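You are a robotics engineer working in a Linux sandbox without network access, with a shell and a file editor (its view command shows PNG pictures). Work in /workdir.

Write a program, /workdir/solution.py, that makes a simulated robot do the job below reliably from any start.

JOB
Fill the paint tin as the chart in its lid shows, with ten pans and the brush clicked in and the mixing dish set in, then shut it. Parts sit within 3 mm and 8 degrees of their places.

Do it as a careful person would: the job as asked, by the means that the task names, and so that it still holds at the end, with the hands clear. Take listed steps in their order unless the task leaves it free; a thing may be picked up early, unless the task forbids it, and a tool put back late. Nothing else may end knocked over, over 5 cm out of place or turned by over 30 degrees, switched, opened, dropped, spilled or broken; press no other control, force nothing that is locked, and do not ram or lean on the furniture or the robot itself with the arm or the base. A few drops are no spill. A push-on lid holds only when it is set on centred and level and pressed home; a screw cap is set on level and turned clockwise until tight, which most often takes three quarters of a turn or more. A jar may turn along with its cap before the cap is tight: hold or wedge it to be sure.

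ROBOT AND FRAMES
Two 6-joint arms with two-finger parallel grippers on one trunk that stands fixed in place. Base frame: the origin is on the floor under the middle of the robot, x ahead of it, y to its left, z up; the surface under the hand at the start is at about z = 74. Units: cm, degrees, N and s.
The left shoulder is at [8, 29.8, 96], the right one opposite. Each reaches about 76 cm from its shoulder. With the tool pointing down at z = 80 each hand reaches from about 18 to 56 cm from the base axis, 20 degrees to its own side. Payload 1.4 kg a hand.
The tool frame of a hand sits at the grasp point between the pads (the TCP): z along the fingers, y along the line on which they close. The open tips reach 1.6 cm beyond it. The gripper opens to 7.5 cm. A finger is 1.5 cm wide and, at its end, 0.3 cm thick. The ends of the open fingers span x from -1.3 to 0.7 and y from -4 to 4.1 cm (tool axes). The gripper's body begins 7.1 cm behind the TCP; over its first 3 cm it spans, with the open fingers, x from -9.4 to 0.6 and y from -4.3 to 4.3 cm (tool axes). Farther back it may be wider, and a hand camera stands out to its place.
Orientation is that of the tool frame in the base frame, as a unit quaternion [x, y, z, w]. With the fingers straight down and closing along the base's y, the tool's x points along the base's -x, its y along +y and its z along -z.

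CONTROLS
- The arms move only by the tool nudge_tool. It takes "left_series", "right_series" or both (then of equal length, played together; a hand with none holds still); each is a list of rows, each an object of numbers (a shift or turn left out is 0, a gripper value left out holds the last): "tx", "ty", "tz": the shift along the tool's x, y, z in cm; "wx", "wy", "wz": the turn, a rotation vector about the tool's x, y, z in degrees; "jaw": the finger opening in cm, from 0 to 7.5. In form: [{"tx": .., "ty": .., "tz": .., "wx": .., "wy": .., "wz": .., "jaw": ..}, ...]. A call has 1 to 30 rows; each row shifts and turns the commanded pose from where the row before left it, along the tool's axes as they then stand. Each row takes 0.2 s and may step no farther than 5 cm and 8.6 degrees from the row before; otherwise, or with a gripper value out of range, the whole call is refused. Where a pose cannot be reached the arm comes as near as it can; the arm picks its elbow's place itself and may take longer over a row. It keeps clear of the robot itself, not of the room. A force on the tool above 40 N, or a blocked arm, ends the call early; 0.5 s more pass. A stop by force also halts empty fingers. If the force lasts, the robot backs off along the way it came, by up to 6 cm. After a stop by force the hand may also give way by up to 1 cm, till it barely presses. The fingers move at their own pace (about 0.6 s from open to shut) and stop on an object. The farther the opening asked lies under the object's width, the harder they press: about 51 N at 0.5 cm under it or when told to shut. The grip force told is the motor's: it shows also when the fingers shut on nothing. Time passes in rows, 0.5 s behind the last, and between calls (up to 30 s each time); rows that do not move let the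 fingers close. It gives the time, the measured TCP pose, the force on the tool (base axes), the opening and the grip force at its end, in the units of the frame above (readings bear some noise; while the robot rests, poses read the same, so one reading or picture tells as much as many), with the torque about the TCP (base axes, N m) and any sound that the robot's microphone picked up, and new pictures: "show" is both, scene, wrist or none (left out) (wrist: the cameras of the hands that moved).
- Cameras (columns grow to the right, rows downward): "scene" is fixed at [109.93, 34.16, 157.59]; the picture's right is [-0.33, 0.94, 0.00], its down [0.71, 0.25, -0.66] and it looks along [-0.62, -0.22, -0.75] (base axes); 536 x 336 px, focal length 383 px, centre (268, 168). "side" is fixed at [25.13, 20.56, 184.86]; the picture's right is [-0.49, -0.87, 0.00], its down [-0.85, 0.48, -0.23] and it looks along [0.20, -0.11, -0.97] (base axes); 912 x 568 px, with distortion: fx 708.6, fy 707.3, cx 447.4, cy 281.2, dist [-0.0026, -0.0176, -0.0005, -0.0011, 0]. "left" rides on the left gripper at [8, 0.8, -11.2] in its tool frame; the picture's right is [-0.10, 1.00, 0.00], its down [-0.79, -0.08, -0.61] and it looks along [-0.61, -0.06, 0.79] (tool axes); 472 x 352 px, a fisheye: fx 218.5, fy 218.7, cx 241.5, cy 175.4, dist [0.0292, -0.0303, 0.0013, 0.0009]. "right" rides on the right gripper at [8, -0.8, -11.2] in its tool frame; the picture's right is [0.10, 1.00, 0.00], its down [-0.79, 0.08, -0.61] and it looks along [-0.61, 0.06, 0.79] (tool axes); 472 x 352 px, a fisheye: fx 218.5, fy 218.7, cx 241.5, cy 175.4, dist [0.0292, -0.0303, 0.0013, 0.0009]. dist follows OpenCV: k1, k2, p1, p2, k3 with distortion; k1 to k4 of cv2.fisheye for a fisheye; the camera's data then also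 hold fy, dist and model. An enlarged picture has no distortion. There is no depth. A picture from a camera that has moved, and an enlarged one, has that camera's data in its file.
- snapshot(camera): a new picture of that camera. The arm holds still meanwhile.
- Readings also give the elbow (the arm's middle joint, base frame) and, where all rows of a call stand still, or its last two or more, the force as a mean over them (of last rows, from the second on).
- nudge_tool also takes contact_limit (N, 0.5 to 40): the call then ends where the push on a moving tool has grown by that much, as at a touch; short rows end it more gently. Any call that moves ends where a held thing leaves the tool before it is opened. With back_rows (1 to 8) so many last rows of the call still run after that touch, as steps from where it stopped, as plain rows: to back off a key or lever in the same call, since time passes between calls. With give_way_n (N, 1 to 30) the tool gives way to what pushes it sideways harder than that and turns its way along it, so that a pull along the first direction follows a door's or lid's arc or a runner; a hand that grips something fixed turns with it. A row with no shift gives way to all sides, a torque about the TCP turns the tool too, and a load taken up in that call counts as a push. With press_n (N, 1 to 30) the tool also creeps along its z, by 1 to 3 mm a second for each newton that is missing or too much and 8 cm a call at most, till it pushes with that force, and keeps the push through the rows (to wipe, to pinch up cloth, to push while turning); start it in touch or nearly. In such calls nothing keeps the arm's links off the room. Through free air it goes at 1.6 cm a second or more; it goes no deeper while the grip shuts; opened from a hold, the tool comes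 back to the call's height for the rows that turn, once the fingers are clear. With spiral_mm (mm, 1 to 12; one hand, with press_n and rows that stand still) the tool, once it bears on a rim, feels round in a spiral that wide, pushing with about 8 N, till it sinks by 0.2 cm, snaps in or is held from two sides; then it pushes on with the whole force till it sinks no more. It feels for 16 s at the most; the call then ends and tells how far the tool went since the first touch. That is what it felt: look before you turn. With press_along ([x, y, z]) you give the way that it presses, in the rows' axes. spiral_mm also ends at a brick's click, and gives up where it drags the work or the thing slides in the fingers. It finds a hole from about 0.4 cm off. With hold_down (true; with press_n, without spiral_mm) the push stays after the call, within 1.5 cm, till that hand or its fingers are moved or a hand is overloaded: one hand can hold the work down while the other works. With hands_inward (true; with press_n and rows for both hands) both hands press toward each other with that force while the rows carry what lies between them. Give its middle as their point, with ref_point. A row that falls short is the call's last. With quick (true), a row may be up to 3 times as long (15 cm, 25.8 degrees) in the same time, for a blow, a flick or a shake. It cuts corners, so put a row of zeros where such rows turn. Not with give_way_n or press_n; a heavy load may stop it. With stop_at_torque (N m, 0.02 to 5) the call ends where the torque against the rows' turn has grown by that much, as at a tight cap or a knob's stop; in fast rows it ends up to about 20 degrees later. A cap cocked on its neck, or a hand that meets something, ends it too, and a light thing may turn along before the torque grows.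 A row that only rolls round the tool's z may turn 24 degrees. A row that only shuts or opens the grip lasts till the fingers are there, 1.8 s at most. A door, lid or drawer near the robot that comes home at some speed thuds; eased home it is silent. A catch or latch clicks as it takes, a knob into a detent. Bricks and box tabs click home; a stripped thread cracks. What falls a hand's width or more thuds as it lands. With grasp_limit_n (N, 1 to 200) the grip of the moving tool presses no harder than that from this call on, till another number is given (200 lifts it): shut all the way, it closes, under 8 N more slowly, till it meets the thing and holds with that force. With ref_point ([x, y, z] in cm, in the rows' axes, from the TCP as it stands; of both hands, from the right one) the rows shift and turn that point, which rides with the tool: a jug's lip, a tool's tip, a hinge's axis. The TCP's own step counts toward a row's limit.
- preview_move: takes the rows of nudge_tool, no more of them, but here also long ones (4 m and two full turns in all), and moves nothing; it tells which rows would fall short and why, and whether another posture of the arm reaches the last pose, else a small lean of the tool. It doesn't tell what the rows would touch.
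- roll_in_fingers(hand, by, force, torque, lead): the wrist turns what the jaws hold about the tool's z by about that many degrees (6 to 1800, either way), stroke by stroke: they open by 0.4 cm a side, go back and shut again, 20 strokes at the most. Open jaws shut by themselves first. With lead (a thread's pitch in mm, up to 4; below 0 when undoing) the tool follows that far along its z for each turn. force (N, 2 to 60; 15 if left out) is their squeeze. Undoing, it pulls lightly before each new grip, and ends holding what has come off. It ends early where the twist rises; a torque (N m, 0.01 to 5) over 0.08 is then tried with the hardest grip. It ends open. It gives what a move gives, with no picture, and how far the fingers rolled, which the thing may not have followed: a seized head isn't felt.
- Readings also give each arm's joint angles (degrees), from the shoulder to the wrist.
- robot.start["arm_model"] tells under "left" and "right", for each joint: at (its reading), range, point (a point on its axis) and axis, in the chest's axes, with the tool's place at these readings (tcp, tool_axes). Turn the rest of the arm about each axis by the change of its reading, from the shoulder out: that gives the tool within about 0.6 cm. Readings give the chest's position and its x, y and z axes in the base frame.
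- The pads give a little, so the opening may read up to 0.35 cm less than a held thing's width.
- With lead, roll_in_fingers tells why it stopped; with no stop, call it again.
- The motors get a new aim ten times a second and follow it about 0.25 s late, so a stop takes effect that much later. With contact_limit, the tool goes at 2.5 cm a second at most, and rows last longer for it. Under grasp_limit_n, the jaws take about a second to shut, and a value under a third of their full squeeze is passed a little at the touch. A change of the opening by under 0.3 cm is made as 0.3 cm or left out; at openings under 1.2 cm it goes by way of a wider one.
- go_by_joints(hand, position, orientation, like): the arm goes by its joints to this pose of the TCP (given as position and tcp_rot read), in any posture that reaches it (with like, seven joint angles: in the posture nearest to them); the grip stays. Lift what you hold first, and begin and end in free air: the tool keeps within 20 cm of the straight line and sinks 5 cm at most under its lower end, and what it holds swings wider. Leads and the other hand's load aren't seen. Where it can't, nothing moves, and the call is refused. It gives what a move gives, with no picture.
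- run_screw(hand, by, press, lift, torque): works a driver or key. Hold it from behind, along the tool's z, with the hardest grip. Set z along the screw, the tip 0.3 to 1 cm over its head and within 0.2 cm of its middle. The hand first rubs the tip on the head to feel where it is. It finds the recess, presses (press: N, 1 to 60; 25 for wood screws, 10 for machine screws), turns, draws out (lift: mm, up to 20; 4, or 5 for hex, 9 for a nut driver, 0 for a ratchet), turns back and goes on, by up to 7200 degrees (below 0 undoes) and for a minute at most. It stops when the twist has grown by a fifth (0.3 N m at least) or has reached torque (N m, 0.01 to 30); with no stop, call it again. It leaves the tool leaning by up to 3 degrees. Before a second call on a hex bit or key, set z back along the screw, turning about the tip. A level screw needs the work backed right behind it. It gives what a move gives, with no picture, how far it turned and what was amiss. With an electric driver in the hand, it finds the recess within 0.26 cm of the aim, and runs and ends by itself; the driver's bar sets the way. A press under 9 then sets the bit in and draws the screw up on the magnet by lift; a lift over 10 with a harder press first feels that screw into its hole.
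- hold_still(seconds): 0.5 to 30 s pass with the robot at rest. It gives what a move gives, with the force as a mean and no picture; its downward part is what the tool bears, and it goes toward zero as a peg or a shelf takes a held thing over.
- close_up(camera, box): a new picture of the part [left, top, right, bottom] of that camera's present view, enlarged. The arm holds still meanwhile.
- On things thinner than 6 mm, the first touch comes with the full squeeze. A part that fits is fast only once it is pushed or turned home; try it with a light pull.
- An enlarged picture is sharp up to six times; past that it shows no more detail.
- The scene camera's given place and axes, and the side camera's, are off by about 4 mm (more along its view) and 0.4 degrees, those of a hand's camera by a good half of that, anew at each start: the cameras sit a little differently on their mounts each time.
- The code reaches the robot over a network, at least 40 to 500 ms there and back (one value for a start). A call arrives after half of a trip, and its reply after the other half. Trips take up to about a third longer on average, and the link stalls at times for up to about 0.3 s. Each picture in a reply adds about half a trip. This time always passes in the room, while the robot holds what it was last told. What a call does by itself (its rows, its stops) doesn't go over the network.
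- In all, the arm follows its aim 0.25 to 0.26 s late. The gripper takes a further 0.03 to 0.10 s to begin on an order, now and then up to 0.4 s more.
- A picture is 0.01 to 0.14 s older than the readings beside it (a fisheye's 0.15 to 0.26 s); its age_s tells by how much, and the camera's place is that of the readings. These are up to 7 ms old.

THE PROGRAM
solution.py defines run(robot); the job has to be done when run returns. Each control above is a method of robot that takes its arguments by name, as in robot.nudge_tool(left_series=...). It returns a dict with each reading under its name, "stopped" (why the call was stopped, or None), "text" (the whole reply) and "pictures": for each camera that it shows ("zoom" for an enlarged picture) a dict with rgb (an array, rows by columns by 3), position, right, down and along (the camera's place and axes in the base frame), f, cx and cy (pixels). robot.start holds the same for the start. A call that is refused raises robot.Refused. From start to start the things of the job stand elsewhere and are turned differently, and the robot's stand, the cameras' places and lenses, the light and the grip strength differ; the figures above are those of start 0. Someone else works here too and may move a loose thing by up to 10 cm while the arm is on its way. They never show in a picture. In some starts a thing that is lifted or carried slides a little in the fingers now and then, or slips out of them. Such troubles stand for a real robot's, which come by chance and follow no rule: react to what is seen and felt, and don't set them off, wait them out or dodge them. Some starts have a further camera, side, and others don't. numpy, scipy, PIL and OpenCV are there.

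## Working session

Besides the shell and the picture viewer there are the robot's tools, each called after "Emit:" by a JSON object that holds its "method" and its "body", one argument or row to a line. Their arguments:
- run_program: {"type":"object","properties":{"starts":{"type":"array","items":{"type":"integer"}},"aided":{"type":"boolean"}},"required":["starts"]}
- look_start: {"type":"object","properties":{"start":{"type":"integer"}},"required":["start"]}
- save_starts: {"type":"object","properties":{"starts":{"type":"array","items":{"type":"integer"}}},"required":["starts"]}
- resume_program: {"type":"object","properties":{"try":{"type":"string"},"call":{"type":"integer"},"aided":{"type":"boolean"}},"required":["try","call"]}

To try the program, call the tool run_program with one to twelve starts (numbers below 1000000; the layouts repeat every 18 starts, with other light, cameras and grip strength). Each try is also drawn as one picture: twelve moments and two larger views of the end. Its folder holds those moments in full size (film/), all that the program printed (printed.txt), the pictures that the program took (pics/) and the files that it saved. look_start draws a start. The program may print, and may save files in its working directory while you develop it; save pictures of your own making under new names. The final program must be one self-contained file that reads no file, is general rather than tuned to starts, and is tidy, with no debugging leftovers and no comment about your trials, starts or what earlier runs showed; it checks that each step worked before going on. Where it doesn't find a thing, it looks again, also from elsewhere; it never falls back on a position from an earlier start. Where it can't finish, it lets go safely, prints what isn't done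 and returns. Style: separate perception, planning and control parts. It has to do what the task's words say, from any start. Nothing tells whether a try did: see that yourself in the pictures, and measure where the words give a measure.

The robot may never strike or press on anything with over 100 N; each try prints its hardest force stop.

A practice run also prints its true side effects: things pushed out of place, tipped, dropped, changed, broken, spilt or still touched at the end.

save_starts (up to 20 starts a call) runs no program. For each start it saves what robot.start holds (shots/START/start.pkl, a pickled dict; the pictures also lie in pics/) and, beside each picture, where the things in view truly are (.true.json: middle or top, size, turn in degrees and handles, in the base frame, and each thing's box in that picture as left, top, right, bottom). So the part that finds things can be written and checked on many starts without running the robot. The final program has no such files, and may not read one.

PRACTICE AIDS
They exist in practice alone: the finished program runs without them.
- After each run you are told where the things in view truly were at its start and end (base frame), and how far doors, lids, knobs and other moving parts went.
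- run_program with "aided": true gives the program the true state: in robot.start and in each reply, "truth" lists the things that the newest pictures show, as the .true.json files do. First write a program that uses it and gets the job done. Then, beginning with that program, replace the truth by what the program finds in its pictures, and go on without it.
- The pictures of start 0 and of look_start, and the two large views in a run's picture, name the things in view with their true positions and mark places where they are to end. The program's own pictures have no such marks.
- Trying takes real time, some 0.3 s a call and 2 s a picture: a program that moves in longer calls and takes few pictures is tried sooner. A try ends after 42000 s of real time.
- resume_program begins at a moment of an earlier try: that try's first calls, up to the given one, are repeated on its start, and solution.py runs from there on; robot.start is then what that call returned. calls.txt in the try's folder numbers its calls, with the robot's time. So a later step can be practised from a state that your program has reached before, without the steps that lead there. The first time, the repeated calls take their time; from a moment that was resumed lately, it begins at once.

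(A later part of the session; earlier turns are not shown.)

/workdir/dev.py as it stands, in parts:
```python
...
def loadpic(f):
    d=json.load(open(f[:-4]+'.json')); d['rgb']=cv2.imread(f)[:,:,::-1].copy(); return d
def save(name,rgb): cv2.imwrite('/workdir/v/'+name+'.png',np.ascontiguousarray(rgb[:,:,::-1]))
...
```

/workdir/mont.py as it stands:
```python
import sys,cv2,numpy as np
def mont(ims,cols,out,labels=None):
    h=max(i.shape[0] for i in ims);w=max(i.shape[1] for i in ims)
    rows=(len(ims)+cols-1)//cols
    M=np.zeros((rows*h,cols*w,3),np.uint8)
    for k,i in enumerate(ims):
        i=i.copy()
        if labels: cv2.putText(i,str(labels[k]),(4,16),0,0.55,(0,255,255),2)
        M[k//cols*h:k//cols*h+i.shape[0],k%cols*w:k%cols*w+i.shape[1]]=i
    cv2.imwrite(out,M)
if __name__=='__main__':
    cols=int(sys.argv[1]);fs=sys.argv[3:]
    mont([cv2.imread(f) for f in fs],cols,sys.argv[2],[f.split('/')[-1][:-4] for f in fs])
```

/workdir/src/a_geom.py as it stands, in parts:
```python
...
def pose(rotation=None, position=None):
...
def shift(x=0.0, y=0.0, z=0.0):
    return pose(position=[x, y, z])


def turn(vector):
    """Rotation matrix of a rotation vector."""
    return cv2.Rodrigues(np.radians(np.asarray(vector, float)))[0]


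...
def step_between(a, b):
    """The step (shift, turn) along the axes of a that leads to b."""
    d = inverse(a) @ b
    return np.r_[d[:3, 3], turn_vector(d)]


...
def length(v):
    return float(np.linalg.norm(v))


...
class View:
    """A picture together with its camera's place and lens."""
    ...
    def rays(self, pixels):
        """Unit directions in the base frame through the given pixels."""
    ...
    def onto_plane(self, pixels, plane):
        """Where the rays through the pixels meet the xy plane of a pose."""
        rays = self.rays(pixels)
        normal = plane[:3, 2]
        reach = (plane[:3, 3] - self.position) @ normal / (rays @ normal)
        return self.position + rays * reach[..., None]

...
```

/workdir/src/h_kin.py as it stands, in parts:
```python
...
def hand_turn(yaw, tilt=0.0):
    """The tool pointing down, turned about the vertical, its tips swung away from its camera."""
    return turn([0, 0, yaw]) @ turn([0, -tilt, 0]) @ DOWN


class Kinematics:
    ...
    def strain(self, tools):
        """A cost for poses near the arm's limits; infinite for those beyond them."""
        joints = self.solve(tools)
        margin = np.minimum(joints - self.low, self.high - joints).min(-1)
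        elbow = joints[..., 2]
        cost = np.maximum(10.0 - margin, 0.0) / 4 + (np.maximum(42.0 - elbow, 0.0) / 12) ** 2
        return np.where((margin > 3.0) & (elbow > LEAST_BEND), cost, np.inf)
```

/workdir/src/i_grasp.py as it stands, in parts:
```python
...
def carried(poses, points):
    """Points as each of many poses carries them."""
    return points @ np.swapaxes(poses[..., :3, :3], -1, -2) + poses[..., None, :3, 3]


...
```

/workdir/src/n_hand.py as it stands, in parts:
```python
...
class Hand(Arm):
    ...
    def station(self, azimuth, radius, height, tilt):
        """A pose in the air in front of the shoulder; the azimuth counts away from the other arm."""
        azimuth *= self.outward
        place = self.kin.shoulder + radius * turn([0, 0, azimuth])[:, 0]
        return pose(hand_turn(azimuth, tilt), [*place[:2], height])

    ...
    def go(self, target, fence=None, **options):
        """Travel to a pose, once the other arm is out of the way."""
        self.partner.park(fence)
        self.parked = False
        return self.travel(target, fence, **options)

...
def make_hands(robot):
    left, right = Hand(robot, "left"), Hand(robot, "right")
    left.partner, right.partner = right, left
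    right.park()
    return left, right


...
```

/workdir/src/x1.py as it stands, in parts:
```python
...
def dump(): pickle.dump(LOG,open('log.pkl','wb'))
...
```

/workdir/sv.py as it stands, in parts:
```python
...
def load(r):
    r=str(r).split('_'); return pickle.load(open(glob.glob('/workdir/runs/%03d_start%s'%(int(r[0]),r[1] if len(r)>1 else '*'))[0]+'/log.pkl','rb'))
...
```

```bash
cd /workdir && cat src/j_lid.py src/r_lid.py src/f_refit.py src/x2.py; cat sm.py
```

```text
# =============================================================================
# Planning: how to swing the lid over, and how to press with the fingertips
# =============================================================================

SIDE_WALL, FAR_WALL = 8.75, 17.55
SWING_COST = 9.0


class Swing:
    """A way to stand the lid up by a wall. Over the last degrees the wall may pivot in the fingers."""

    def __init__(self, hold, tilt, pivot, end):
        self.pivot = pivot
        self.angles = np.linspace(0, end, 21)
        tilts = tilt + np.maximum(self.angles - (end - pivot), 0.0)
        self.firm = int(np.sum(tilts == tilt))
        self.pinches = hold @ np.array([grasp_tool(t, 0, 0.3, 0.0) for t in tilts])
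        self.poses = np.array([lid_frame(angle) for angle in self.angles]) @ self.pinches
        self.cost = (tilt / 35) ** 2 + (pivot / 22) ** 2 + ((100 - end) / 6) ** 2


@functools.cache
def all_swings():
    swings = []
    for end in (90, 100):
        for x, y in itertools.product((-SIDE_WALL, SIDE_WALL), (11.0, 13.5)):
            swings += [Swing(shift(x, y, LID_FLOOR) @ spin(z=-90), tilt, pivot, end)
                       for tilt in (5, 15, 25, 35, 45) for pivot in range(0, 81 - tilt, 10)]
            swings += [Swing(shift(x, y, LID_FLOOR) @ spin(z=90), tilt, 0, end) for tilt in range(-35, 6, 10)]
        swings += [Swing(shift(x, FAR_WALL, LID_FLOOR) @ spin(z=yaw), tilt, 0, end)
                   for x in (-4.5, 0.0, 4.5) for yaw in (0, 180) for tilt in range(-25, 46, 10)]
    return [swing for swing in swings if carried(swing.poses, HAND_POINTS)[..., 2].min() > 2.0]


def plan_swing(kins, scene):
    """The cost of the best way to stand the lid up, the arm's index and the swing."""
    swings = all_swings()
    tools = scene.tin @ np.array([swing.poses for swing in swings])
    costs = np.array([kin.strain(tools).max(-1) + pose_cost(kin, tools[:, 0])
                      + (np.abs(np.diff(kin.solve(tools), axis=1)).max((1, 2)) / 12) ** 4 for kin in kins])
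    costs += (beyond_fence(scene.fence, tools).max(-1) / 2.0) ** 2 + [swing.cost for swing in swings]
    for failed in scene.failures:
        near = np.linalg.norm(tools[:, 0, :3, 3] - failed[:3, 3], axis=1) < 2.0
        costs += near * np.maximum(4.0 - 6.0 * unlikeness(failed, tools[:, 0]), 0.0)
    index, best = np.unravel_index(np.argmin(costs), costs.shape)
    return costs[index, best], index, swings[best]


def push_path(x):
    """Where the fingertips go, in the tin's frame, to push the standing lid over from behind."""
    arc = [apply(lid_frame(angle), [x, 15.0, -0.35]) for angle in range(90, 173, 9)]
    return np.array([[x, y, z] for y, z in ((10.0, 16.5), (14.0, 15.0), (14.0, 10.4), (11.0, 10.4))] + arc)


def plan_poke(kins, scene, paths):
    """The arm's index and the tool's poses that best lead the shut fingertips along one of the paths.

    A path lists points in the tin's frame; so are the poses given.
    """
    yaws, tilts = np.array(list(itertools.product(range(0, 360, 15), range(-24, 43, 6)))).T
    holds = np.array([spin(z=yaw) @ grasp_tool(tilt, 0, 0.0, 0.0) for yaw, tilt in zip(yaws, tilts)])
    poses = np.array([[shift(*point) for point in path] for path in paths])[:, None] @ holds[:, None]
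    tools = scene.tin @ poses
    costs = np.array([(kin.strain(tools) + (kin.solve(tools)[..., 5] / 70) ** 2).mean(-1) for kin in kins])
    costs += (beyond_fence(scene.fence, tools).max(-1) / 2.0) ** 2 + (tilts / 14) ** 2
    index, path, hold = np.unravel_index(np.argmin(costs), costs.shape)
    return index, poses[path, hold]


def footprint(tin):
    """Points all over the open tin."""
    return apply(tin @ shift(y=TIN_HALF[1]), face_points(TIN_HALF[0], 2 * TIN_HALF[1], 0.0))


def crowding(scene, tin):
    """A cost for what lies in the way of the tin, if it is drawn to this pose."""
    points = np.concatenate([footprint(m) for m in line_between(scene.tin, tin, 1.5)])
    things = [(part.position, 2.2 + part.half[1]) for part in scene.loose if part.name != "blank"]
    things += [] if scene.rest is None else [(scene.rest, 6.5)]
    cost = sum(max(room - np.linalg.norm((points - place)[:, :2], axis=1).min(), 0.0) for place, room in things)
    before, after = (scene.fence[1] - footprint(m) @ scene.fence[0] for m in (scene.tin, tin))
    return 12.0 * (cost + max(after.max() - max(before.max(), 42.0), 0.0) + max(min(before.min(), 2.0) - after.min(), 0.0))


def plan_drag(kins, scene, judge):
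    """How to draw the tin to where judge(scene) gives a lower cost; None if there is no such way.

    Gives the arm's index, the tool's pose on a wall in the tin's frame, and the tin's new pose.
    """
    holds = [shift(x, y, z) @ spin(z=yaw) for x in (-4.5, 4.5) for yaw in (0, 180)
             for y, z in ((-5.75, 0.55), (FAR_WALL, LID_FLOOR))]
    holds += [shift(x, 12.0, LID_FLOOR) @ spin(z=yaw) for x in (-SIDE_WALL, SIDE_WALL) for yaw in (-90, 90)]
    pinches = np.array([hold @ grasp_tool(tilt, 0, 0.3, 0.0) for hold in holds for tilt in TILTS])
    effort = np.tile(np.square(TILTS) / 600.0, len(holds)) + 2.0 * (pinches[:, 1, 3] > 5.9)
    middle = pose(position=apply(scene.tin, [0, 5.9, 0]))
    best, plan = judge(scene), None
    for x, y, yaw in itertools.product((0, -4.5, 4.5, -9, 9), (0, -4.5, 4.5, -9, 9), (0, -28, 28, -56, 56)):
        goal = shift(x, y) @ middle @ spin(z=yaw) @ inverse(middle) @ scene.tin
        tools = np.array([scene.tin] + line_between(scene.tin, goal, 5.0, 20.0))[:, None] @ pinches
        costs = np.array([pose_cost(kin, tools, scene.fence).max(0) for kin in kins]) + effort
        cost = costs.min() + crowding(scene, goal) + (x * x + y * y) / 10.0 + yaw * yaw / 300.0
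        if cost < best:
            cost += judge(scene.with_tin(goal))
            index, pinch = np.unravel_index(np.argmin(costs), costs.shape)
            if cost < best and (x or y or yaw):
                best, plan = cost, (index, pinches[pinch], goal)
    return plan
# =============================================================================
# Control: shutting the lid
# =============================================================================

PINCH_OPENING, PIVOT_FORCE = 1.8, 6
CATCH = np.array([0.0, -4.8, LID_TOP])


def open_lid(scene):
    return scene.tin @ lid_frame(scene.raised)


def pinch_wall(hand, scene, pinch):
    """Take the lid or the base by its wall. False if that fails, or if the tin has moved meanwhile."""
    def tray():
        return open_lid(scene) if pinch[1, 3] > TIN_HALF[1] else scene.tin

    planned = tray() @ pinch
    hand.go(shift(z=HOVER) @ planned, scene.fence, jaw=PINCH_OPENING)
    if not see_tin(hand, scene) or length((tray() @ pinch - planned)[:2, 3]) > 4.5:
        return False
    for height in (1.3,) + (0.03,) * 9:
        if not hand.land(shift(z=height) @ tray() @ pinch, 1.8) or not see_tin(hand, scene):
            break
        error = (inverse(tray()) @ hand.tool - pinch)[:3, 3]
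        dbg('pinch', error)
        if error[2] < 0.1 and length(error[:2]) < 0.45:
            hand.grip(0.0)
            dbg('pinched', hand.jaw)
            if hand.jaw < 0.6:
                return True
            hand.grip(PINCH_OPENING)
    hand.rise(HOVER)
    return False


def move_tin(hands, scene, judge):
    """Draw the tin by its wall to where judge(scene) gives a lower cost."""
    if not look_round_tin(hands, scene):
        return
    plan = plan_drag([hand.kin for hand in hands], scene, judge)
    dbg('drag', plan and (plan[0], plan[1][:3, 3], step_between(scene.tin, plan[2])))
    if plan is None:
        return
    hand, pinch, goal = hands[plan[0]], plan[1], plan[2]
    if pinch_wall(hand, scene, pinch):
        grip = inverse(scene.tin) @ hand.tool
        start = shift(z=0.4) @ scene.tin
        swing = turn([0, 0, wrap(heading(goal[:3, 0]) - heading(start[:3, 0]))])
        end = pose(swing @ start[:3, :3], [*goal[:2, 3], start[2, 3]])
        hand.follow([m @ grip for m in [start] + line_between(start, end, 0.6, 3.0)])
        hand.sink(0.6)
        scene.tin = hand.tool @ inverse(grip)
        hand.let_go(1.4)
        see_tin(hand, scene)


def stand_lid_up(hand, scene, swing):
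    """Swing the lid up by its wall and let go of it."""
    if not pinch_wall(hand, scene, swing.pinches[0]):
        return
    see_tin(hand, scene)
    offset = pose(position=(inverse(open_lid(scene)) @ hand.tool - swing.pinches[0])[:3, 3])
    path = [scene.tin @ lid_frame(max(angle, scene.raised)) @ offset @ pinch
            for angle, pinch in zip(swing.angles, swing.pinches)]
    held = hand.follow(path[1:swing.firm])
    dbg('firm', step_between(path[swing.firm - 1], hand.tool), hand.jaw, hand.force, LIDNOW(hand))
    if held and swing.pivot:
        hand.grip(0.0, grasp_limit_n=PIVOT_FORCE)
        hand.follow(path[swing.firm:])
        dbg('swung', step_between(path[-1], hand.tool), hand.jaw, hand.force, LIDNOW(hand))
    hand.grip(PINCH_OPENING, grasp_limit_n=FULL_GRIP)
    away = 2.2 * (scene.tin @ lid_frame(swing.angles[-1] - 15))[:3, 2]
    hand.follow(line_between(hand.tool, pose(position=away) @ hand.tool, 0.7))
    hand.rise(scene.tin[2, 3] + 19.0 - hand.tool[2, 3])
    dbg('left lid', LIDNOW(hand))


def push_lid_over(hands, scene):
    """Tip the standing lid onto the base with the shut fingers. Gives whether its catch clicked."""
    index, poses = plan_poke([hand.kin for hand in hands], scene, [push_path(x) for x in (0.0, -3.0, 3.0)])
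    hand, path = hands[index], scene.tin @ poses
    hand.go(path[0], scene.fence, jaw=0.0)
    hand.heard()
    hand.follow([m for a, b in zip(path, path[1:]) for m in line_between(a, b, 1.0)])
    dbg('pushed', hand.force, LIDNOW(hand))
    hand.rise(HOVER + 5.0)
    return hand.heard(*CLICKS)


def see_shut_tin(hand, scene, enlarged=False):
    """Measure the shut tin from where the hand is. False if it is not in sight."""
    view = hand.zoom(apply(scene.tin, [0, 0, LID_TOP]), 17.0) if enlarged else hand.look()
    fit = find_shut_tin(view, scene.tin)
    dbg('see shut', fit and (fit.share, fit.count, step_between(scene.tin, fit.pose)))
    if fit is not None:
        scene.tin = fit.pose
    return fit is not None


def lid_state(hands, scene, looks):
    """Look whether the lid lies "open" or "down" on the base; if neither is seen, it is "standing"."""
    for hand in itertools.islice(glances(hands, scene), looks):
        if see_shut_tin(hand, scene, True):
            return "down"
        if see_tin(hand, scene):
            return "open"
    return "standing"


def shut_lid(hands, scene):
    """Stand the lid up, tip it over and press it home. Gives whether it was heard and seen to shut."""
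    kins = [hand.kin for hand in hands]
    swings, pushes, presses, latched = 0, 0, 0, False
    while swings < 10 and pushes < 5 and presses < 4:
        state = lid_state(hands, scene, 3 if pushes else 1)
        dbg('LID', state, latched)
        if state == "down" and latched:
            return True
        if state == "down":
            presses += 1
            latched = poke(hands, scene, CATCH, lambda hand: see_shut_tin(hand, scene), 0.5)
        elif state == "standing":
            pushes += 1
            latched = push_lid_over(hands, scene)
        else:
            swings += 1
            if plan_swing(kins, scene)[0] > SWING_COST or swings % 3 == 0:
                move_tin(hands, scene, lambda scene: plan_swing(kins, scene)[0])
            cost, index, swing = plan_swing(kins, scene)
            dbg('swing', cost, index, swing.pinches[0][:3, 3], swing.pivot, swing.angles[-1])
            if np.isfinite(cost):
                stand_lid_up(hands[index], scene, swing)
                scene.failures.append(scene.tin @ swing.poses[0])
    return False
# =============================================================================
# Perception: measuring a known part anew, where it lies or in the fingers
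# =============================================================================

FINE = (0.15, 0.1, 0.06, 0.04, 0.03)


def fit_part(view, part, spread, reaches):
    """The fit of a part's edges, starting from where the part is taken to be."""
    if part.name == "dish":
        return fit_dish(view, part.pose, spread, reaches)
    if part.name == "brush":
        return fit_brush(brush_sights(view), part.pose, spread, reaches)
    facing = part.name != "blank" and unit(apply(inverse(part.pose), view.position))[2] > 0.1
    return fit_edges([(view, pan_edges if facing else pan_outline)], part.pose, spread, reaches)


def fit_held_pan(view, part, spread, reaches):
    shade = view.in_channel(((view.rgb.min(axis=2) + 8.0) / 255) ** 0.65)
    return fit_edges([(view, near_paint_edges), (shade, far_rim_edges)], part.pose, spread, reaches)


def fit_paint(view, part, spread, reaches):
    return fit_edges([(view, paint_edges)], part.pose, spread, reaches)


def refit_part(view, part, starts, spread, enough, fitter=fit_part):
    """The part as a view shows it, searched from a few starting poses; None if none fits."""
    best = None
    for start in starts:
        for reaches in (FINE, (0.5, 0.35, 0.25) + FINE):
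            fit = fitter(view, part.at(part.pose @ start), spread, reaches)
            if fit.count > 25 and (best is None or fit.share > best.share):
                best = fit
        if best is not None and best.share > enough + 0.25:
            break
    return Part(part.name, best.pose, best.share) if best is not None and best.share > enough else None


def refit_lying(view, part):
    starts = [shift()] + [shift(*(0.6 * sign * axis)) for axis in np.eye(3) for sign in (-1, 1)]
    return refit_part(view, part, starts, [1, 1, 1, 2 if part.name == "brush" else 4, 4, 5], 0.47)


def refit_held(view, part, anew):
    """A held part; it may have slid along the pads or turned about the line on which they close.

    Pans and the brush are best known from before, so their pose stays for as long as it fits.
    """
    if part.name == "brush" and not anew:
        still = refit_part(view, part, [shift()], [0.1, 0.3, 1e-3, 0.5, 1, 1.5], 0.68)
        if still is not None:
            return still
    if part.name in ("dish", "brush"):
        spread = [0.1, 0.8, 0.4, 8, 1.5, 1.5]
        starts = [shift(y=y) @ spin(x=pitch) for y, pitch in ((0, 0), (0, 8), (0, -8), (0.8, 0), (-0.8, 0))]
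        return refit_part(view, part, starts, spread, 0.45)
    bare = view.uncovered()
    still = fit_edges([(bare, near_paint_edges)], part.pose, [1e-3, 0.2, 1e-3, 0.2, 1e-2, 0.5], (0.2, 0.15, 0.1, 0.08))
    if still.share > 0.8 and not anew:
        return Part(part.name, still.pose, still.share)
    starts = [shift(), shift(z=-0.3), spin(y=15), spin(y=-15), shift(x=0.4), shift(x=-0.4), shift(z=-0.6)]
    return refit_part(bare, part, starts, [0.4, 0.1, 0.4, 1, 12, 1], 0.68, fit_held_pan)


def refit_seated(view, part):
    """A part in the tin, taken to lie at about its seat's height."""
    starts = [shift(x, y) for x, y in ((0, 0), (0.4, 0), (-0.4, 0), (0, 0.4), (0, -0.4))]
    if part.name in ("dish", "brush"):
        return refit_part(view, part, starts, [0.5, 0.5, 0.02, 2, 2, 4], 0.4)
    found = refit_part(view, part, starts, [0.5, 0.5, 0.02, 2, 8, 4], 0.5, fit_paint)
    return found if found is not None and paint_name(view, found.pose) == part.name else None


def fit_fingers(view, tool, jaw):
    """Where the fingers are in a hand camera's picture, as a pose of the tool."""
    sights = [(view.uncovered(), lambda eye, _: finger_edges(jaw, eye))]
    starts = [shift()] + [shift(x, y) for x in (-0.4, 0.0, 0.4) for y in (-0.35, 0.0, 0.35)]
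    return max((fit_edges(sights, tool @ start, [0.3, 0.3, 0.3, 0.01, 0.01, 0.01], (0.35, 0.25) + FINE[:-1])
                for start in starts), key=lambda fit: fit.share)
import pickle,sys,traceback
np.set_printoptions(precision=2, suppress=True, linewidth=250, legacy='1.25')
LOG=[]; CLOCK=[0]; OUT=open('dbg.txt','w')
def _f(a):
    if isinstance(a,(float,np.floating)): return '%.2f'%a
    if isinstance(a,(list,tuple)): return '('+' '.join(_f(x) for x in a)+')'
    return str(a)
def dbg(tag,*a):
    if tag=='view':
        v=a[0]; LOG.append(dict(view={k:b for k,b in v.__dict__.items() if k not in('rgb','whiteness','cover')},png=cv2.imencode('.jpg',v.rgb,[1,97,cv2.IMWRITE_JPEG_SAMPLING_FACTOR,cv2.IMWRITE_JPEG_SAMPLING_FACTOR_444])[1],cover=cv2.imencode('.png',v.cover)[1],notes=[])); return
    if tag=='data':
        LOG[-1].update(a[0]); return
    line=tag+' '+' '.join(_f(x) for x in a); print('%d|%d|%d'%(CLOCK[0],CALLS[0],len(LOG)-1),line,file=OUT,flush=True)
    if LOG: LOG[-1]['notes'].append(line)
CALLS=[0]; LAST=[None]
class _Spy:
    def __init__(s,r): s.r=r; s.start=r.start; s.Refused=r.Refused; s.truth={t['name']:t for t in r.start.get('truth',[])}
    def __getattr__(s,n):
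        def f(**k):
            r=LAST[0]=getattr(s.r,n)(**k); CALLS[0]+=1; CLOCK[0]=r.get('clock',CLOCK[0])
            for t in r.get('truth',[]): s.truth[t['name']]=t
            if r.get('stopped') or 'out of reach' in r.get('text',''): h='left' if 'left' in str(r.get('stopped') or k) else 'right'; dbg('STOP',n,str(r.get('stopped'))[:70],[l[:110] for l in r['text'].splitlines() if 'reach' in l],np.round(r[h+'_joint angles']),r[h+'_contact_force'])
            for l in r.get('text','').splitlines():
                if l.startswith('heard') and 'snap' not in l: dbg(l)
            return r
        return f
_run=run
def run(robot):
    global SPY
    SPY=_Spy(robot)
    try: _run(SPY)
    finally: pickle.dump(LOG,open('log.pkl','wb'))

def LIDNOW(hand):
    r=SPY.r.nudge_tool(**{hand.side+'_series':[{}]},show='scene'); T={t['name']:t for t in r.get('truth',[])}
    return round(180-T.get('paint tin lid',{}).get('now',999),1),[T.get('paint tin',{}).get(k) for k in('centre','yaw','tilt')]
# summary of a run: per part time/attempts, stops, lid steps
import sys,re,glob
r=sys.argv[1].split('_')
for d in sorted(glob.glob('/workdir/runs/%03d_start%s'%(int(r[0]),r[1] if len(r)>1 else '*'))):
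    out=[]; cur=None; t0=0; ev=''
    for l in open(d+'/dbg.txt'):
        m=re.match(r'(\d+)\|\d+\|-?\d+ (.*)',l)
        if not m: continue
        t,w=int(m[1]),m[2].split()
        if w[0]=='PART':
            if w[1]!=cur: cur,t0,ev=w[1],t,''
            ev+='b' if w[3]=='blank' else '.'
        elif w[0]=='sunk': ev+='s'
        elif w[:2]==['set','down']: ev+='D'
        elif w[0]=='pull': ev+='U'
        elif w[:2]==['held','None']: ev+='N'
        elif w[0]=='STOP': ev+='B' if 'blocked' in l else 'R' if 'None' in w[2] else 'F'; out+=['[%d FORCE]'%t]*(ev[-1]=='F')
        elif w[0]=='poke': ev+='p'*(not ev.endswith('p'))
        elif w[0]=='drag': out.append('[drag@%d%s]'%(t,' None'*(w[1]=='None')))
        elif w[0]=='DONE': out.append('%s@%d %s%s%s'%(cur[:3],t,ev,'' if w[2]=='True' else '?','' if w[3]=='True' or cur=='dish' else '!')); ev=''
        elif w[0] in('CHECK','FILLED','MISSING') and '()' not in w[1]: out.append('[%d %s]'%(t,m[2][:60]))
        elif w[0]=='LID': out.append('%s@%d%s'%(w[1],t,ev)); ev=''
        elif w[:2]==['left','lid']: out.append('lid='+w[2][1:])
        elif w[0]=='TROUBLE': out.append('[TROUBLE %d]'%t)
    print(d[14:],'|',' '.join(out),'|',open(d+'/printed.txt').read().strip()[-100:])
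```

View /workdir/start0/pics/000_side.png

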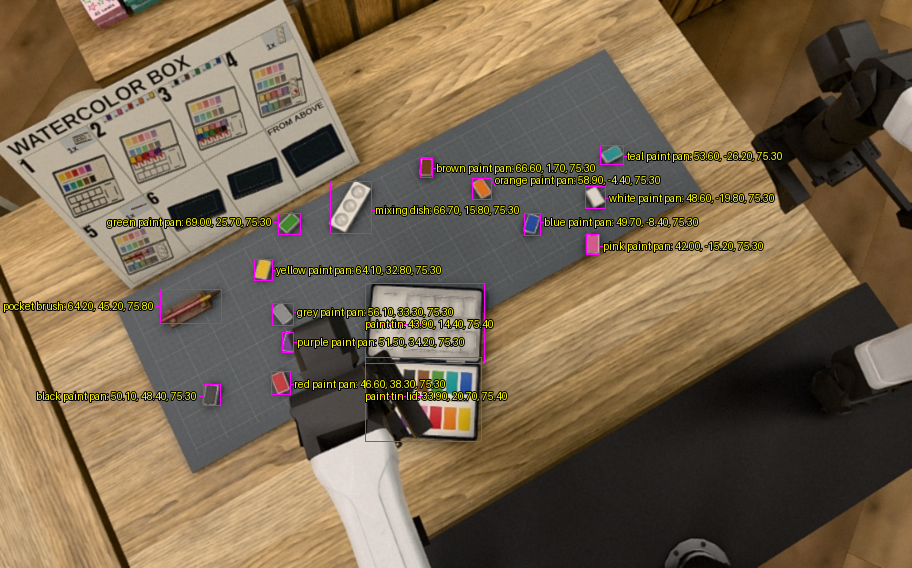

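```bash
cd /workdir; cat dev.py | head -60; ls shots/1 shots/1/pics; cat truth.py
```

```text
import sys,pickle,json,glob
for f in sorted(glob.glob('/workdir/src/[a-w]_*.py')): exec(compile(open(f).read(),f,'exec'))
from mont import mont
from truth import truth
np.set_printoptions(precision=3,suppress=True,linewidth=200)
def loadpic(f):
    d=json.load(open(f[:-4]+'.json')); d['rgb']=cv2.imread(f)[:,:,::-1].copy(); return d
def save(name,rgb): cv2.imwrite('/workdir/v/'+name+'.png',np.ascontiguousarray(rgb[:,:,::-1]))
def meas(r,h): return pose(Rotation.from_quat(r[h+'_tcp_rot']).as_matrix(),r[h+'_position'])
def draw(v,edges,S=2,im=None,col=(255,0,0),rad=16):
    if im is None: im=cv2.resize(v.rgb,None,fx=S,fy=S,interpolation=cv2.INTER_CUBIC)
    px=v.project(edges.points); ok=v.shows(px)&~v.covered(px)&(edges.rows[:,9]>0)
    for p in (px[ok]+.5)*S-.5: cv2.circle(im,tuple((p*16).astype(int)),rad,col,-1,cv2.LINE_AA,4)
    return im
def drawfit(v,model,f,**k): return draw(v,model(apply(inverse(f.pose),v.position),f.extra).placed(f.pose),**k)
def plot(series,w=500,h=300,title=''):
    im=np.full((h,w,3),255,np.uint8)
    X=np.concatenate([s[0] for s in series]);Y=np.concatenate([s[1] for s in series])
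    x0,x1,y0,y1=X.min(),X.max()+1e-9,Y.min(),Y.max()+1e-9
    f=lambda x,y:np.column_stack([50+(np.asarray(x)-x0)/(x1-x0)*(w-60),h-25-(np.asarray(y)-y0)/(y1-y0)*(h-45)]).astype(int)
    for t in np.linspace(0,1,5):
        p=f([x0+t*(x1-x0)],[y0+t*(y1-y0)])[0]
        cv2.line(im,(p[0],20),(p[0],h-25),(220,220,220));cv2.line(im,(50,p[1]),(w-10,p[1]),(220,220,220))
        cv2.putText(im,f'{x0+t*(x1-x0):.2f}',(p[0]-20,h-8),0,.4,(0,0,0));cv2.putText(im,f'{y0+t*(y1-y0):.2f}',(2,p[1]+4),0,.4,(0,0,0))
    for s,c in zip(series,[(200,0,0),(0,0,200),(0,150,0),(0,150,200),(150,0,150),(100,100,0)]*3):
        P=f(s[0],s[1]); cv2.polylines(im,[P],False,c,1,cv2.LINE_AA)
        for p in P: cv2.circle(im,tuple(p),2,c,-1)
    cv2.putText(im,title,(55,14),0,.5,(0,0,0))
    return im
MOUNT=np.array([[-0.097, -0.7872, -0.609, 7.9408], [0.9953, -0.0768, -0.0592, 0.7652], [-0.0002, -0.6118, 0.791, -11.153], [0.0, 0.0, 0.0, 1.0]])
_u,_,_vt=np.linalg.svd(MOUNT[:3,:3]);MOUNT[:3,:3]=_u@_vt
def tint(v,im):
    m=cv2.resize(v.cover,im.shape[1::-1],interpolation=cv2.INTER_NEAREST)>0
    im=im.copy(); im[m]=(im[m]*.6+np.array([0,100,0])).astype(np.uint8); return im
def unkeep(l):
    rgb=cv2.imdecode(l['png'],1)
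    v=View(dict(rgb=rgb,right=[1,0,0],down=[0,1,0],along=[0,0,1],position=[0,0,0],f=1,cx=0,cy=0)); v.__dict__.update(l['view']); v.cover=cv2.imdecode(l['cover'],0); return v
def runlog(n): return pickle.load(open(glob.glob(f'/workdir/runs/{n:03d}_*')[0]+'/log.pkl','rb'))
def survey_logs():
    for d in sorted(glob.glob('/workdir/runs/01[12]_*')):
        L=pickle.load(open(d+'/log.pkl','rb')); yield int(d.split('start')[1]),L[:-1],L[-1]['truth']
def dbg(*a): pass
SHORT=lambda n:{'mixing':'dish','pocket':'brush'}.get(n.split()[0],n.split()[0])
CHART='yellow orange red pink purple blue teal green brown black'.split()
def true_scene(T):
    sc=Scene(); t=T['paint tin']; sc.tin=pose(turn([0,0,t['yaw']]),np.array(t['centre'])-[0,0,.6]); sc.chart=CHART
    sc.loose=[Part(SHORT(k),pose(turn([0,0,t['yaw']-90*('pocket' in k)]),t['centre'])) for k,t in T.items() if 'pan' in k or 'dish' in k or 'pocket' in k]
    sc.set_fence(); return sc
shots/1:
pics
start.pkl

shots/1/pics:
000_left.json
000_left.png
000_left.true.json
000_right.json
000_right.png
000_right.true.json
000_scene.json
000_scene.png
000_scene.true.json
000_side.json
000_side.png
000_side.true.json
import json,glob
def truth(i):
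    d={}
    for f in sorted(glob.glob(f'shots/{i}/pics/*.true.json')):
        for t in json.load(open(f))['things']:
            d[t['name']]=t
    return d
```

```bash
cd /workdir && cat > t46.py <<'E'
from dev import *
ims=[]
for n,cam in ((1,'scene'),(1,'side'),(0,'scene'),(4,'scene')):
    v=View(loadpic(f'shots/{n}/pics/000_{cam}.png'))
    S=2 if cam=='scene' else 1
    im=cv2.resize(v.rgb,None,fx=S,fy=S,interpolation=cv2.INTER_CUBIC)
    im=(255*(im/255.)**0.55).astype(np.uint8)
    st=pickle.load(open(f'shots/{n}/start.pkl','rb'))
    print(n,st['chest position'],st['chest axes'][0], st['arm_model']['left']['point'][:2], st['arm_model'].keys())
    ims.append(im)
save('m',mont(ims,2) if True else None)
E
cat mont.py; python3 t46.py
```

```text
import sys,cv2,numpy as np
def mont(ims,cols,out,labels=None):
    h=max(i.shape[0] for i in ims);w=max(i.shape[1] for i in ims)
    rows=(len(ims)+cols-1)//cols
    M=np.zeros((rows*h,cols*w,3),np.uint8)
    for k,i in enumerate(ims):
        i=i.copy()
        if labels: cv2.putText(i,str(labels[k]),(4,16),0,0.55,(0,255,255),2)
        M[k//cols*h:k//cols*h+i.shape[0],k%cols*w:k%cols*w+i.shape[1]]=i
    cv2.imwrite(out,M)
if __name__=='__main__':
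    cols=int(sys.argv[1]);fs=sys.argv[3:]
    mont([cv2.imread(f) for f in fs],cols,sys.argv[2],[f.split('/')[-1][:-4] for f in fs])
1 [-0.0, -0.01, 95.99] [1.0, 0.0, 0.0] [[6.0, 30.0, -4.09], [8.0, 30.01, 0.0]] dict_keys(['left', 'right'])
1 [-0.0, -0.01, 95.99] [1.0, 0.0, 0.0] [[6.0, 30.0, -4.09], [8.0, 30.01, 0.0]] dict_keys(['left', 'right'])
0 [0.02, 0.0, 95.98] [1.0, 0.0004, 0.0] [[6.0, 30.0, -4.09], [7.99, 29.79, 0.0]] dict_keys(['left', 'right'])
4 [-0.02, 0.01, 96.03] [1.0, 0.0004, 0.0] [[6.0, 30.0, -4.09], [7.96, 30.39, 0.0]] dict_keys(['left', 'right'])Traceback (most recent call last):
  File "/workdir/t46.py", line 11, in <module>
    save('m',mont(ims,2) if True else None)
             ~~~~^^^^^^^
TypeError: mont() missing 1 required positional argument: 'out'
```

```bash
cd /workdir && sed -i "s|save('m',mont(ims,2) if True else None)|mont([i[:,:,::-1] for i in ims[:2]],1,'v/m.png')|" t46.py && python3 t46.py >/dev/null
```

```text
(no output)
```

View /workdir/v/m.png

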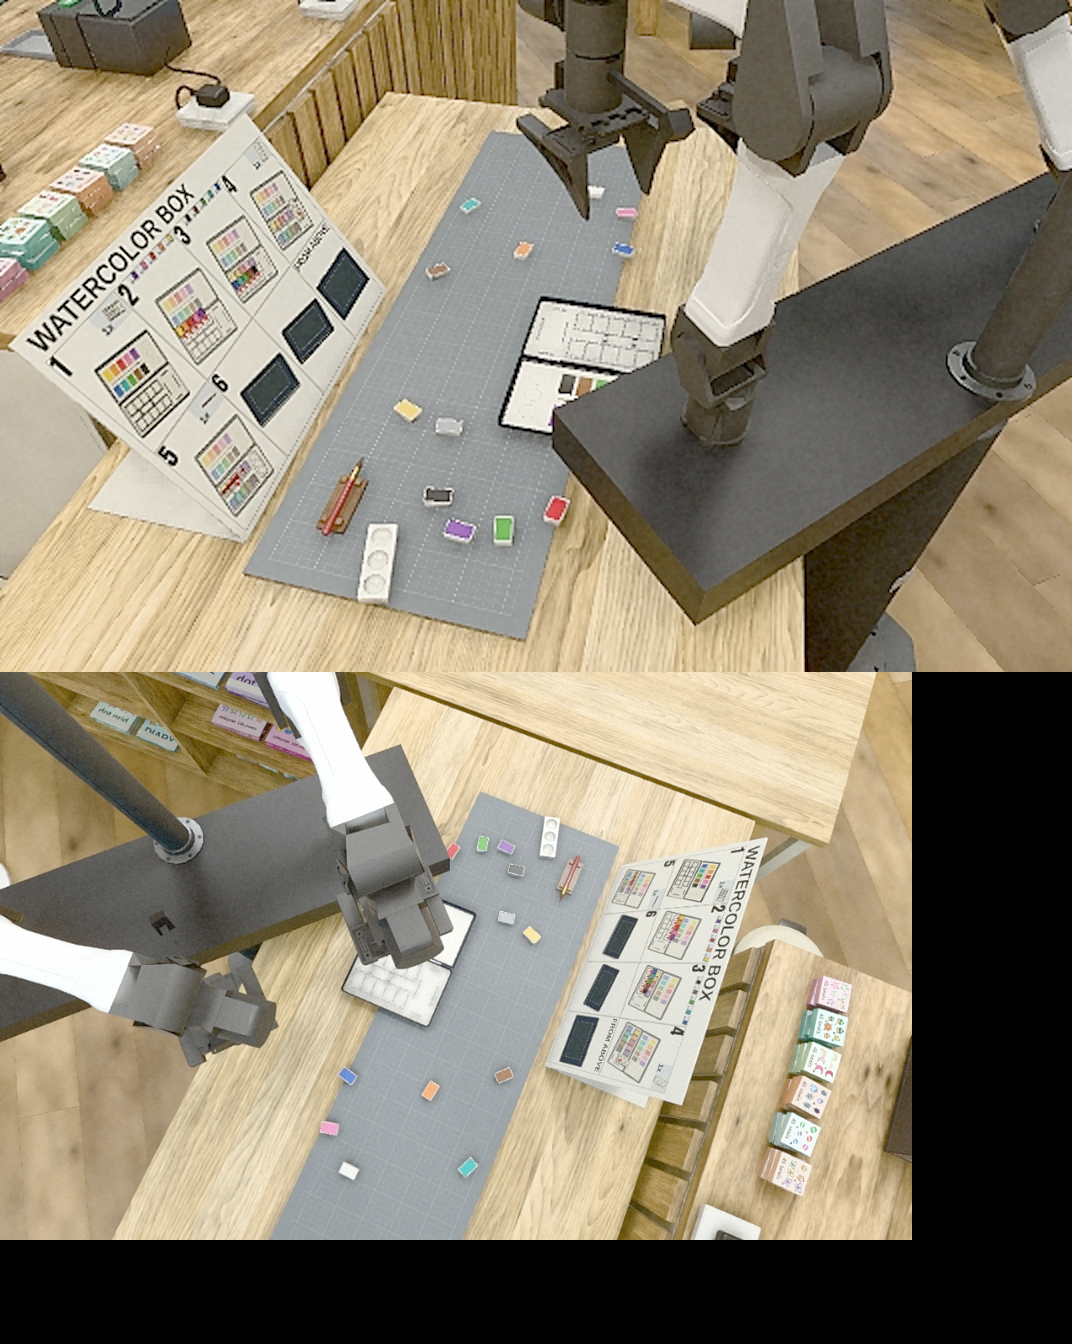

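```bash
cd /workdir && cat > t47.py <<'E'
from dev import *
a=View(loadpic('shots/1/pics/000_scene.png'));b=View(loadpic('shots/1/pics/000_side.png'))
def tri(p,q):
    ra,rb=a.rays(np.array(p)/2-.25),b.rays(np.array(q,float))
    t=np.linalg.lstsq(np.column_stack([ra,-rb]),b.position-a.position,rcond=None)[0]
    return (a.position+t[0]*ra+b.position+t[1]*rb)/2, length(a.position+t[0]*ra-b.position-t[1]*rb)
print(tri((552,408),(449,190)),tri((705,590),(401,73)),tri((553,450),(449,200)))
for z in (86,88,90): print(z,a.onto_plane(np.array([[552,408],[705,590],[1048,176],[780,300],[1060,395]])/2,shift(z=z)))
E
python3 t47.py; grep -h -m3 "robot's body" runs/*/dbg.txt | cut -c1-260 | head; grep -l "robot's body" runs/*/dbg.txt runs/*/printed.txt
```

```text
(array([16.646, 43.367, 85.258]), 0.68083356987438) (array([-7.775, 43.717, 85.911]), 0.7874353327461462) (array([16.082, 43.559, 78.864]), 0.7973399378333562)
86 [[ 15.874  43.412  86.   ]
 [ -8.046  43.392  86.   ]
 [ 14.817 -40.606  86.   ]
 [ 15.649  11.27   86.   ]
 [-10.928  -2.877  86.   ]]
88 [[ 14.452  44.367  88.   ]
 [ -8.697  44.348  88.   ]
 [ 13.429 -36.941  88.   ]
 [ 14.234  13.262  88.   ]
 [-11.486  -0.429  88.   ]]
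90 [[ 13.03   45.323  90.   ]
 [ -9.347  45.304  90.   ]
 [ 12.041 -33.276  90.   ]
 [ 12.819  15.254  90.   ]
 [-12.044   2.019  90.   ]]
2688|2573|2027 STOP nudge_tool None (right hand out of reach, approached as far as the arm can: row 26 (row 26: the arm would meet the robot's body) [ 51.   2.   0. 141.  23.  88. -26.] (2.10 2.20 -0.90)
6061|5821|4594 STOP nudge_tool None (left hand out of reach, approached as far as the arm can: row 13 (row 13: the arm would meet the robot's body;) [-66.  -1.   0. 142.  37.  86. -34.] (2.20 2.30 0.20)
6065|5824|4595 STOP nudge_tool None (left hand out of reach, approached as far as the arm can: row 2 (row 2: the arm would meet the robot's body; s) [-66.  -3.   0. 148.  29.  88. -34.] (0.20 3.90 -0.30)
1165|805|265 STOP nudge_tool None (right hand out of reach, approached as far as the arm can: row 2 (row 2: the arm would meet the robot's body; ) [  68.  101.    0.   22.  -47.  153. -113.] (-1.10 -4.90 2.20)
54|42|18 STOP nudge_tool None (left hand out of reach, approached as far as the arm can: row 20 (row 20: the arm would meet the robot's body;) [-77.  -6.   0. 147.  36.  92.  43.] (2.00 2.30 -0.40)
runs/032_start1/dbg.txt
runs/032_start3/dbg.txt
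runs/033_start1/dbg.txt
runs/014_start9/printed.txt
```

```bash
cd /workdir && cat build.py; cat > e.py <<'E'
def run(robot):
    import pickle
    left,right=make_hands(robot)
    left.go(left.station(40,26,97,0),jaw=3.6)
    rng=np.random.default_rng(0); out=[]
    print(left.kin.low,left.kin.high)
    while len(out)<420:
        p=np.array([rng.uniform(0,32),rng.uniform(10,60),rng.choice([75.3,80.3,rng.uniform(75,100)])])
        d=length(np.maximum(np.abs(p[:2]-[4,0])-[12,43.4],0))
        if d>13 or d==0 and p[2]<87: continue
        t=pose(hand_turn(rng.uniform(-180,180),rng.uniform(-30,40))@turn([rng.uniform(-20,20),0,0]),p)
        if not np.isfinite(left.kin.strain(t)): continue
        rows=[];last=left.command
        over=shift(z=max(99-p[2],2))@t
        for m in (t,):
            rows.append(dict(zip(("tx","ty","tz","wx","wy","wz"),map(float,step_between(last,m))))); last=m
        try: r=robot.preview_move(left_series=rows); txt=r['text']
        except robot.Refused as e: txt='REF '+str(e)
        out.append((t,txt))
    pickle.dump(out,open('prev.pkl','wb'))
E
python3 build.py e.py src/x2.py
```

```text
import glob,sys,re
s=''.join(open(f).read().rstrip('\n')+'\n\n\n' for f in sorted(glob.glob('/workdir/src/[a-w]_*.py')))
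if len(sys.argv)==1: s=''.join(l for l in s.splitlines(True) if not l.lstrip().startswith('dbg('))
for f in sys.argv[1:]: s+=open(f).read()+'\n'
compile(s,'solution.py','exec')
open('/workdir/solution.py','w').write(s.rstrip('\n')+'\n')
```

Emit:
{"method": "run_program", "body": {
  "starts": [1],
  "aided": true
}}

```text
start 1: the program ran to its end; ended at 157 s after 424 calls; force stops 0; side effects: none; picture: runs/034_start1/film.png
truly, at the start (base frame, cm): paint tin middle [31.2, 26.7, 75.4], turned 45.0 degrees; mixing dish middle [15.8, 64.7, 75.3], turned 59.0 degrees; yellow paint pan middle [32.7, 53.4, 75.3], turned 112.0 degrees; orange paint pan middle [52.2, 25.1, 75.3], turned 36.0 degrees; red paint pan middle [11.3, 45.8, 75.3], turned -145.0 degrees; pink paint pan middle [51.5, 6.3, 75.3], turned 147.0 degrees; purple paint pan middle [14.6, 55.9, 75.3], turned 131.0 degrees; blue paint pan middle [44.2, 12.3, 75.3], turned 122.0 degrees; teal paint pan middle [66.6, 26.4, 75.3], turned 21.0 degrees; green paint pan middle [12.2, 51.9, 75.3], turned -122.0 degrees; brown paint pan middle [54.6, 38.2, 75.3], turned -179.0 degrees; black paint pan middle [19.6, 55.9, 75.3], turned 144.0 degrees; pocket brush middle [25.2, 64.5, 75.8], turned -46.0 degrees; paint tin lid middle [22.9, 35.0, 75.4], turned to 180.0 degrees (shut 0.0, open 180.0); grey work mat middle [43.9, 33.6, 74.4], turned -46.0 degrees; grey paint pan middle [27.7, 50.3, 75.3], turned -35.0 degrees
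truly, at the end (base frame, cm): paint tin middle [31.2, 26.7, 75.4], turned 45.0 degrees; mixing dish middle [15.8, 64.7, 75.3], turned 59.0 degrees; yellow paint pan middle [32.7, 53.4, 75.3], turned 112.0 degrees; orange paint pan middle [52.2, 25.1, 75.3], turned 36.0 degrees; red paint pan middle [11.3, 45.8, 75.3], turned -145.0 degrees; pink paint pan middle [51.5, 6.3, 75.3], turned 147.0 degrees; purple paint pan middle [14.6, 55.9, 75.3], turned 131.0 degrees; blue paint pan middle [44.2, 12.3, 75.3], turned 122.0 degrees; teal paint pan middle [66.6, 26.4, 75.3], turned 21.0 degrees; green paint pan middle [12.2, 51.9, 75.3], turned -122.0 degrees; brown paint pan middle [54.6, 38.2, 75.3], turned -179.0 degrees; black paint pan middle [19.6, 55.9, 75.3], turned 144.0 degrees; pocket brush middle [25.2, 64.5, 75.8], turned -46.0 degrees; grey paint pan middle [27.7, 50.3, 75.3], turned -35.0 degrees; paint tin lid middle [22.9, 35.0, 75.4], turned to 180.0 degrees (shut 0.0, open 180.0); brush rest middle [24.6, 65.1, 75.4], turned -46.0 degrees
truly, parts that move: paint tin lid turns from 0 (shut) to 180 (open) degrees: 180 at the start, 180 to 180 on the way, 180 at the end
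[-148.  -88.    2.  -88.    2. -118.] [173. 118. 175.  88. 178. 118.]
```

```bash
cd /workdir && cat > t48.py <<'E'
from dev import *
import collections,re
P=pickle.load(open('runs/034_start1/prev.pkl','rb'))
c=collections.Counter(re.sub(r'[-\d.]+','#',t)[:330] for _,t in P)
for k,v in c.most_common(8): print(v,repr(k))
E
python3 t48.py
```

```text
263 'every row is in reach'
81 "left hand would fall short: row # (row #: the arm would meet the robot's body; short by # cm and # degrees; no clear posture reaches the last pose from here; it does with the tool turned by [#, #, #] degrees about the base axes)"
56 "left hand would fall short: row # (row #: the arm would meet the robot's body; short by # cm and # degrees; no clear posture reaches the last pose from here)"
13 "left hand would fall short: row # (row #: the arm would meet the robot's body; short by # cm and # degrees; another posture of the arm reaches the last pose)"
4 'left hand would fall short: row # (row #: joint # at its end (# is at the shoulder); short by # cm and # degrees; another posture of the arm reaches the last pose)'
2 'left hand would fall short: row # (row #: joint # at its end (# is at the shoulder); short by # cm and # degrees; no clear posture reaches the last pose from here)'
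1 'left hand would fall short: row # (row #: joint # at its end (# is at the shoulder); short by # cm and # degrees; no clear posture reaches the last pose from here; it does with the tool turned by [#, #, #] degrees about the base axes)'
```

```bash
cd /workdir && cat > t48.py <<'E'
from dev import *
import re
P=pickle.load(open('runs/034_start1/prev.pkl','rb'))
T=np.array([t for t,_ in P]); 
ok=np.array(['every row' in t for _,t in P]); body=np.array(['no clear posture' in t and "body" in t for _,t in P])
short=np.array([float(re.search(r'short by ([\d.]+)',t)[1]) if 'short by' in t else 0 for _,t in P])
B=np.array([[-1.5,0,-2.5,1.6],[-4,0,-5.5,2.2],[-4.4,-2.3,-8.6,2.5],[-4.4,2.3,-8.6,2.5],[-7.4,-2.3,-8.6,2.5],[-7.4,2.3,-8.6,2.5],[-1.4,-2.3,-8.6,2.5],[-1.4,2.3,-8.6,2.5],[-4.4,0,-13,3.5],[-4.4,0,-18,3.8],[3,0,-13,2.0],[9,0,-13,3.0],[11,0,-15,2.5]])
def clear(T,B):
    p=carried(T,B[:,:3]); d=np.linalg.norm(np.maximum(np.abs(p-[4,0,83])-[12,43.4,3],0),axis=-1)-B[:,3]
    return d
d=clear(T,B); m=d.min(1)
for lo,hi in zip([-9,-2,-1,-.5,0,.5,1,1.5,2,3,4],[-2,-1,-.5,0,.5,1,1.5,2,3,4,99]):
    s=(m>=lo)&(m<hi); print(lo,hi,'ok',(ok&s).sum(),'body',(body&s).sum(),'other',(~ok&~body&s).sum())
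for i in np.nonzero(body&(m>.5))[0]: print('body',m[i].round(1),d[i].argmin(),short[i],T[i,:3,3].round(1))
for i in np.nonzero(ok&(m<0))[0]: print('ok',m[i].round(1),d[i].argmin(),T[i,:3,3].round(1))
E
python3 t48.py
```

```text
-9 -2 ok 0 body 49 other 1
-2 -1 ok 2 body 31 other 0
-1 -0.5 ok 4 body 7 other 0
-0.5 0 ok 2 body 5 other 0
0 0.5 ok 9 body 10 other 2
0.5 1 ok 5 body 6 other 0
1 1.5 ok 13 body 5 other 5
1.5 2 ok 10 body 5 other 1
2 3 ok 28 body 1 other 1
3 4 ok 23 body 5 other 1
4 99 ok 167 body 13 other 9
body 3.4 0 7.9 [11.6 38.8 88.2]
body 3.5 0 11.9 [10.9 25.2 88.6]
body 4.5 0 8.3 [ 8.7 43.7 89.2]
body 5.4 0 3.9 [13.3 29.3 90.3]
body 0.7 0 1.2 [16.6 40.7 80.3]
body 0.9 7 1.0 [ 7.1 45.1 75.3]
body 5.3 0 19.2 [12.4 12.4 91.4]
body 6.0 11 1.4 [27.  32.5 89. ]
body 0.8 5 0.6 [24.1 24.  80.3]
body 4.2 0 0.5 [14.9 38.5 89.1]
body 2.8 0 1.7 [10.  13.4 87.6]
body 4.7 0 14.4 [12.8 17.3 90.3]
body 11.3 11 0.9 [19.8 40.3 95.9]
body 5.6 0 2.0 [13.8 37.  90.4]
body 8.0 0 2.3 [12.2 36.7 93.8]
body 8.0 0 7.8 [ 9.3 24.4 94.2]
body 1.0 6 7.0 [17.5 25.1 80.3]
body 4.1 11 10.6 [19.9 21.1 88. ]
body 1.1 6 0.7 [21.1 27.5 80.3]
body 3.5 0 15.9 [ 1.1 27.9 89.6]
body 3.1 0 3.5 [ 6.1 40.2 87.8]
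body 1.9 0 2.0 [17.2 16.9 80.3]
body 3.5 11 18.5 [ 3.  18.6 88.7]
body 0.8 5 1.4 [21.1 30.6 75.3]
body 1.8 0 4.0 [14.8 44.2 80.3]
body 1.4 0 0.7 [16.6 45.9 82.7]
body 0.9 6 5.8 [17.7 11.9 78.6]
body 6.6 0 12.5 [ 8.6 25.4 92.2]
body 1.5 7 0.7 [18.1 13.7 80.3]
body 1.6 0 11.8 [12.3 18.6 87.8]
body 1.6 0 6.8 [17.  29.9 87.3]
body 7.0 0 2.4 [14.8 34.3 92.5]
body 0.7 7 5.0 [12.  45.5 80.3]
body 1.5 0 0.5 [17.8 43.1 85.7]
body 2.0 0 23.0 [ 7.3 12.2 87.1]
ok -0.4 7 [21.1 48.  75.3]
ok -0.0 12 [26.9 33.8 80.3]
ok -0.7 11 [22.  51.6 75.3]
ok -1.2 12 [10.6 55.1 80.3]
ok -1.5 11 [24.4 19.2 80.3]
ok -0.7 11 [22.2 30.6 80.3]
ok -0.7 6 [18.5 48.4 75.3]
ok -0.8 11 [16.9 51.1 80.3]
```

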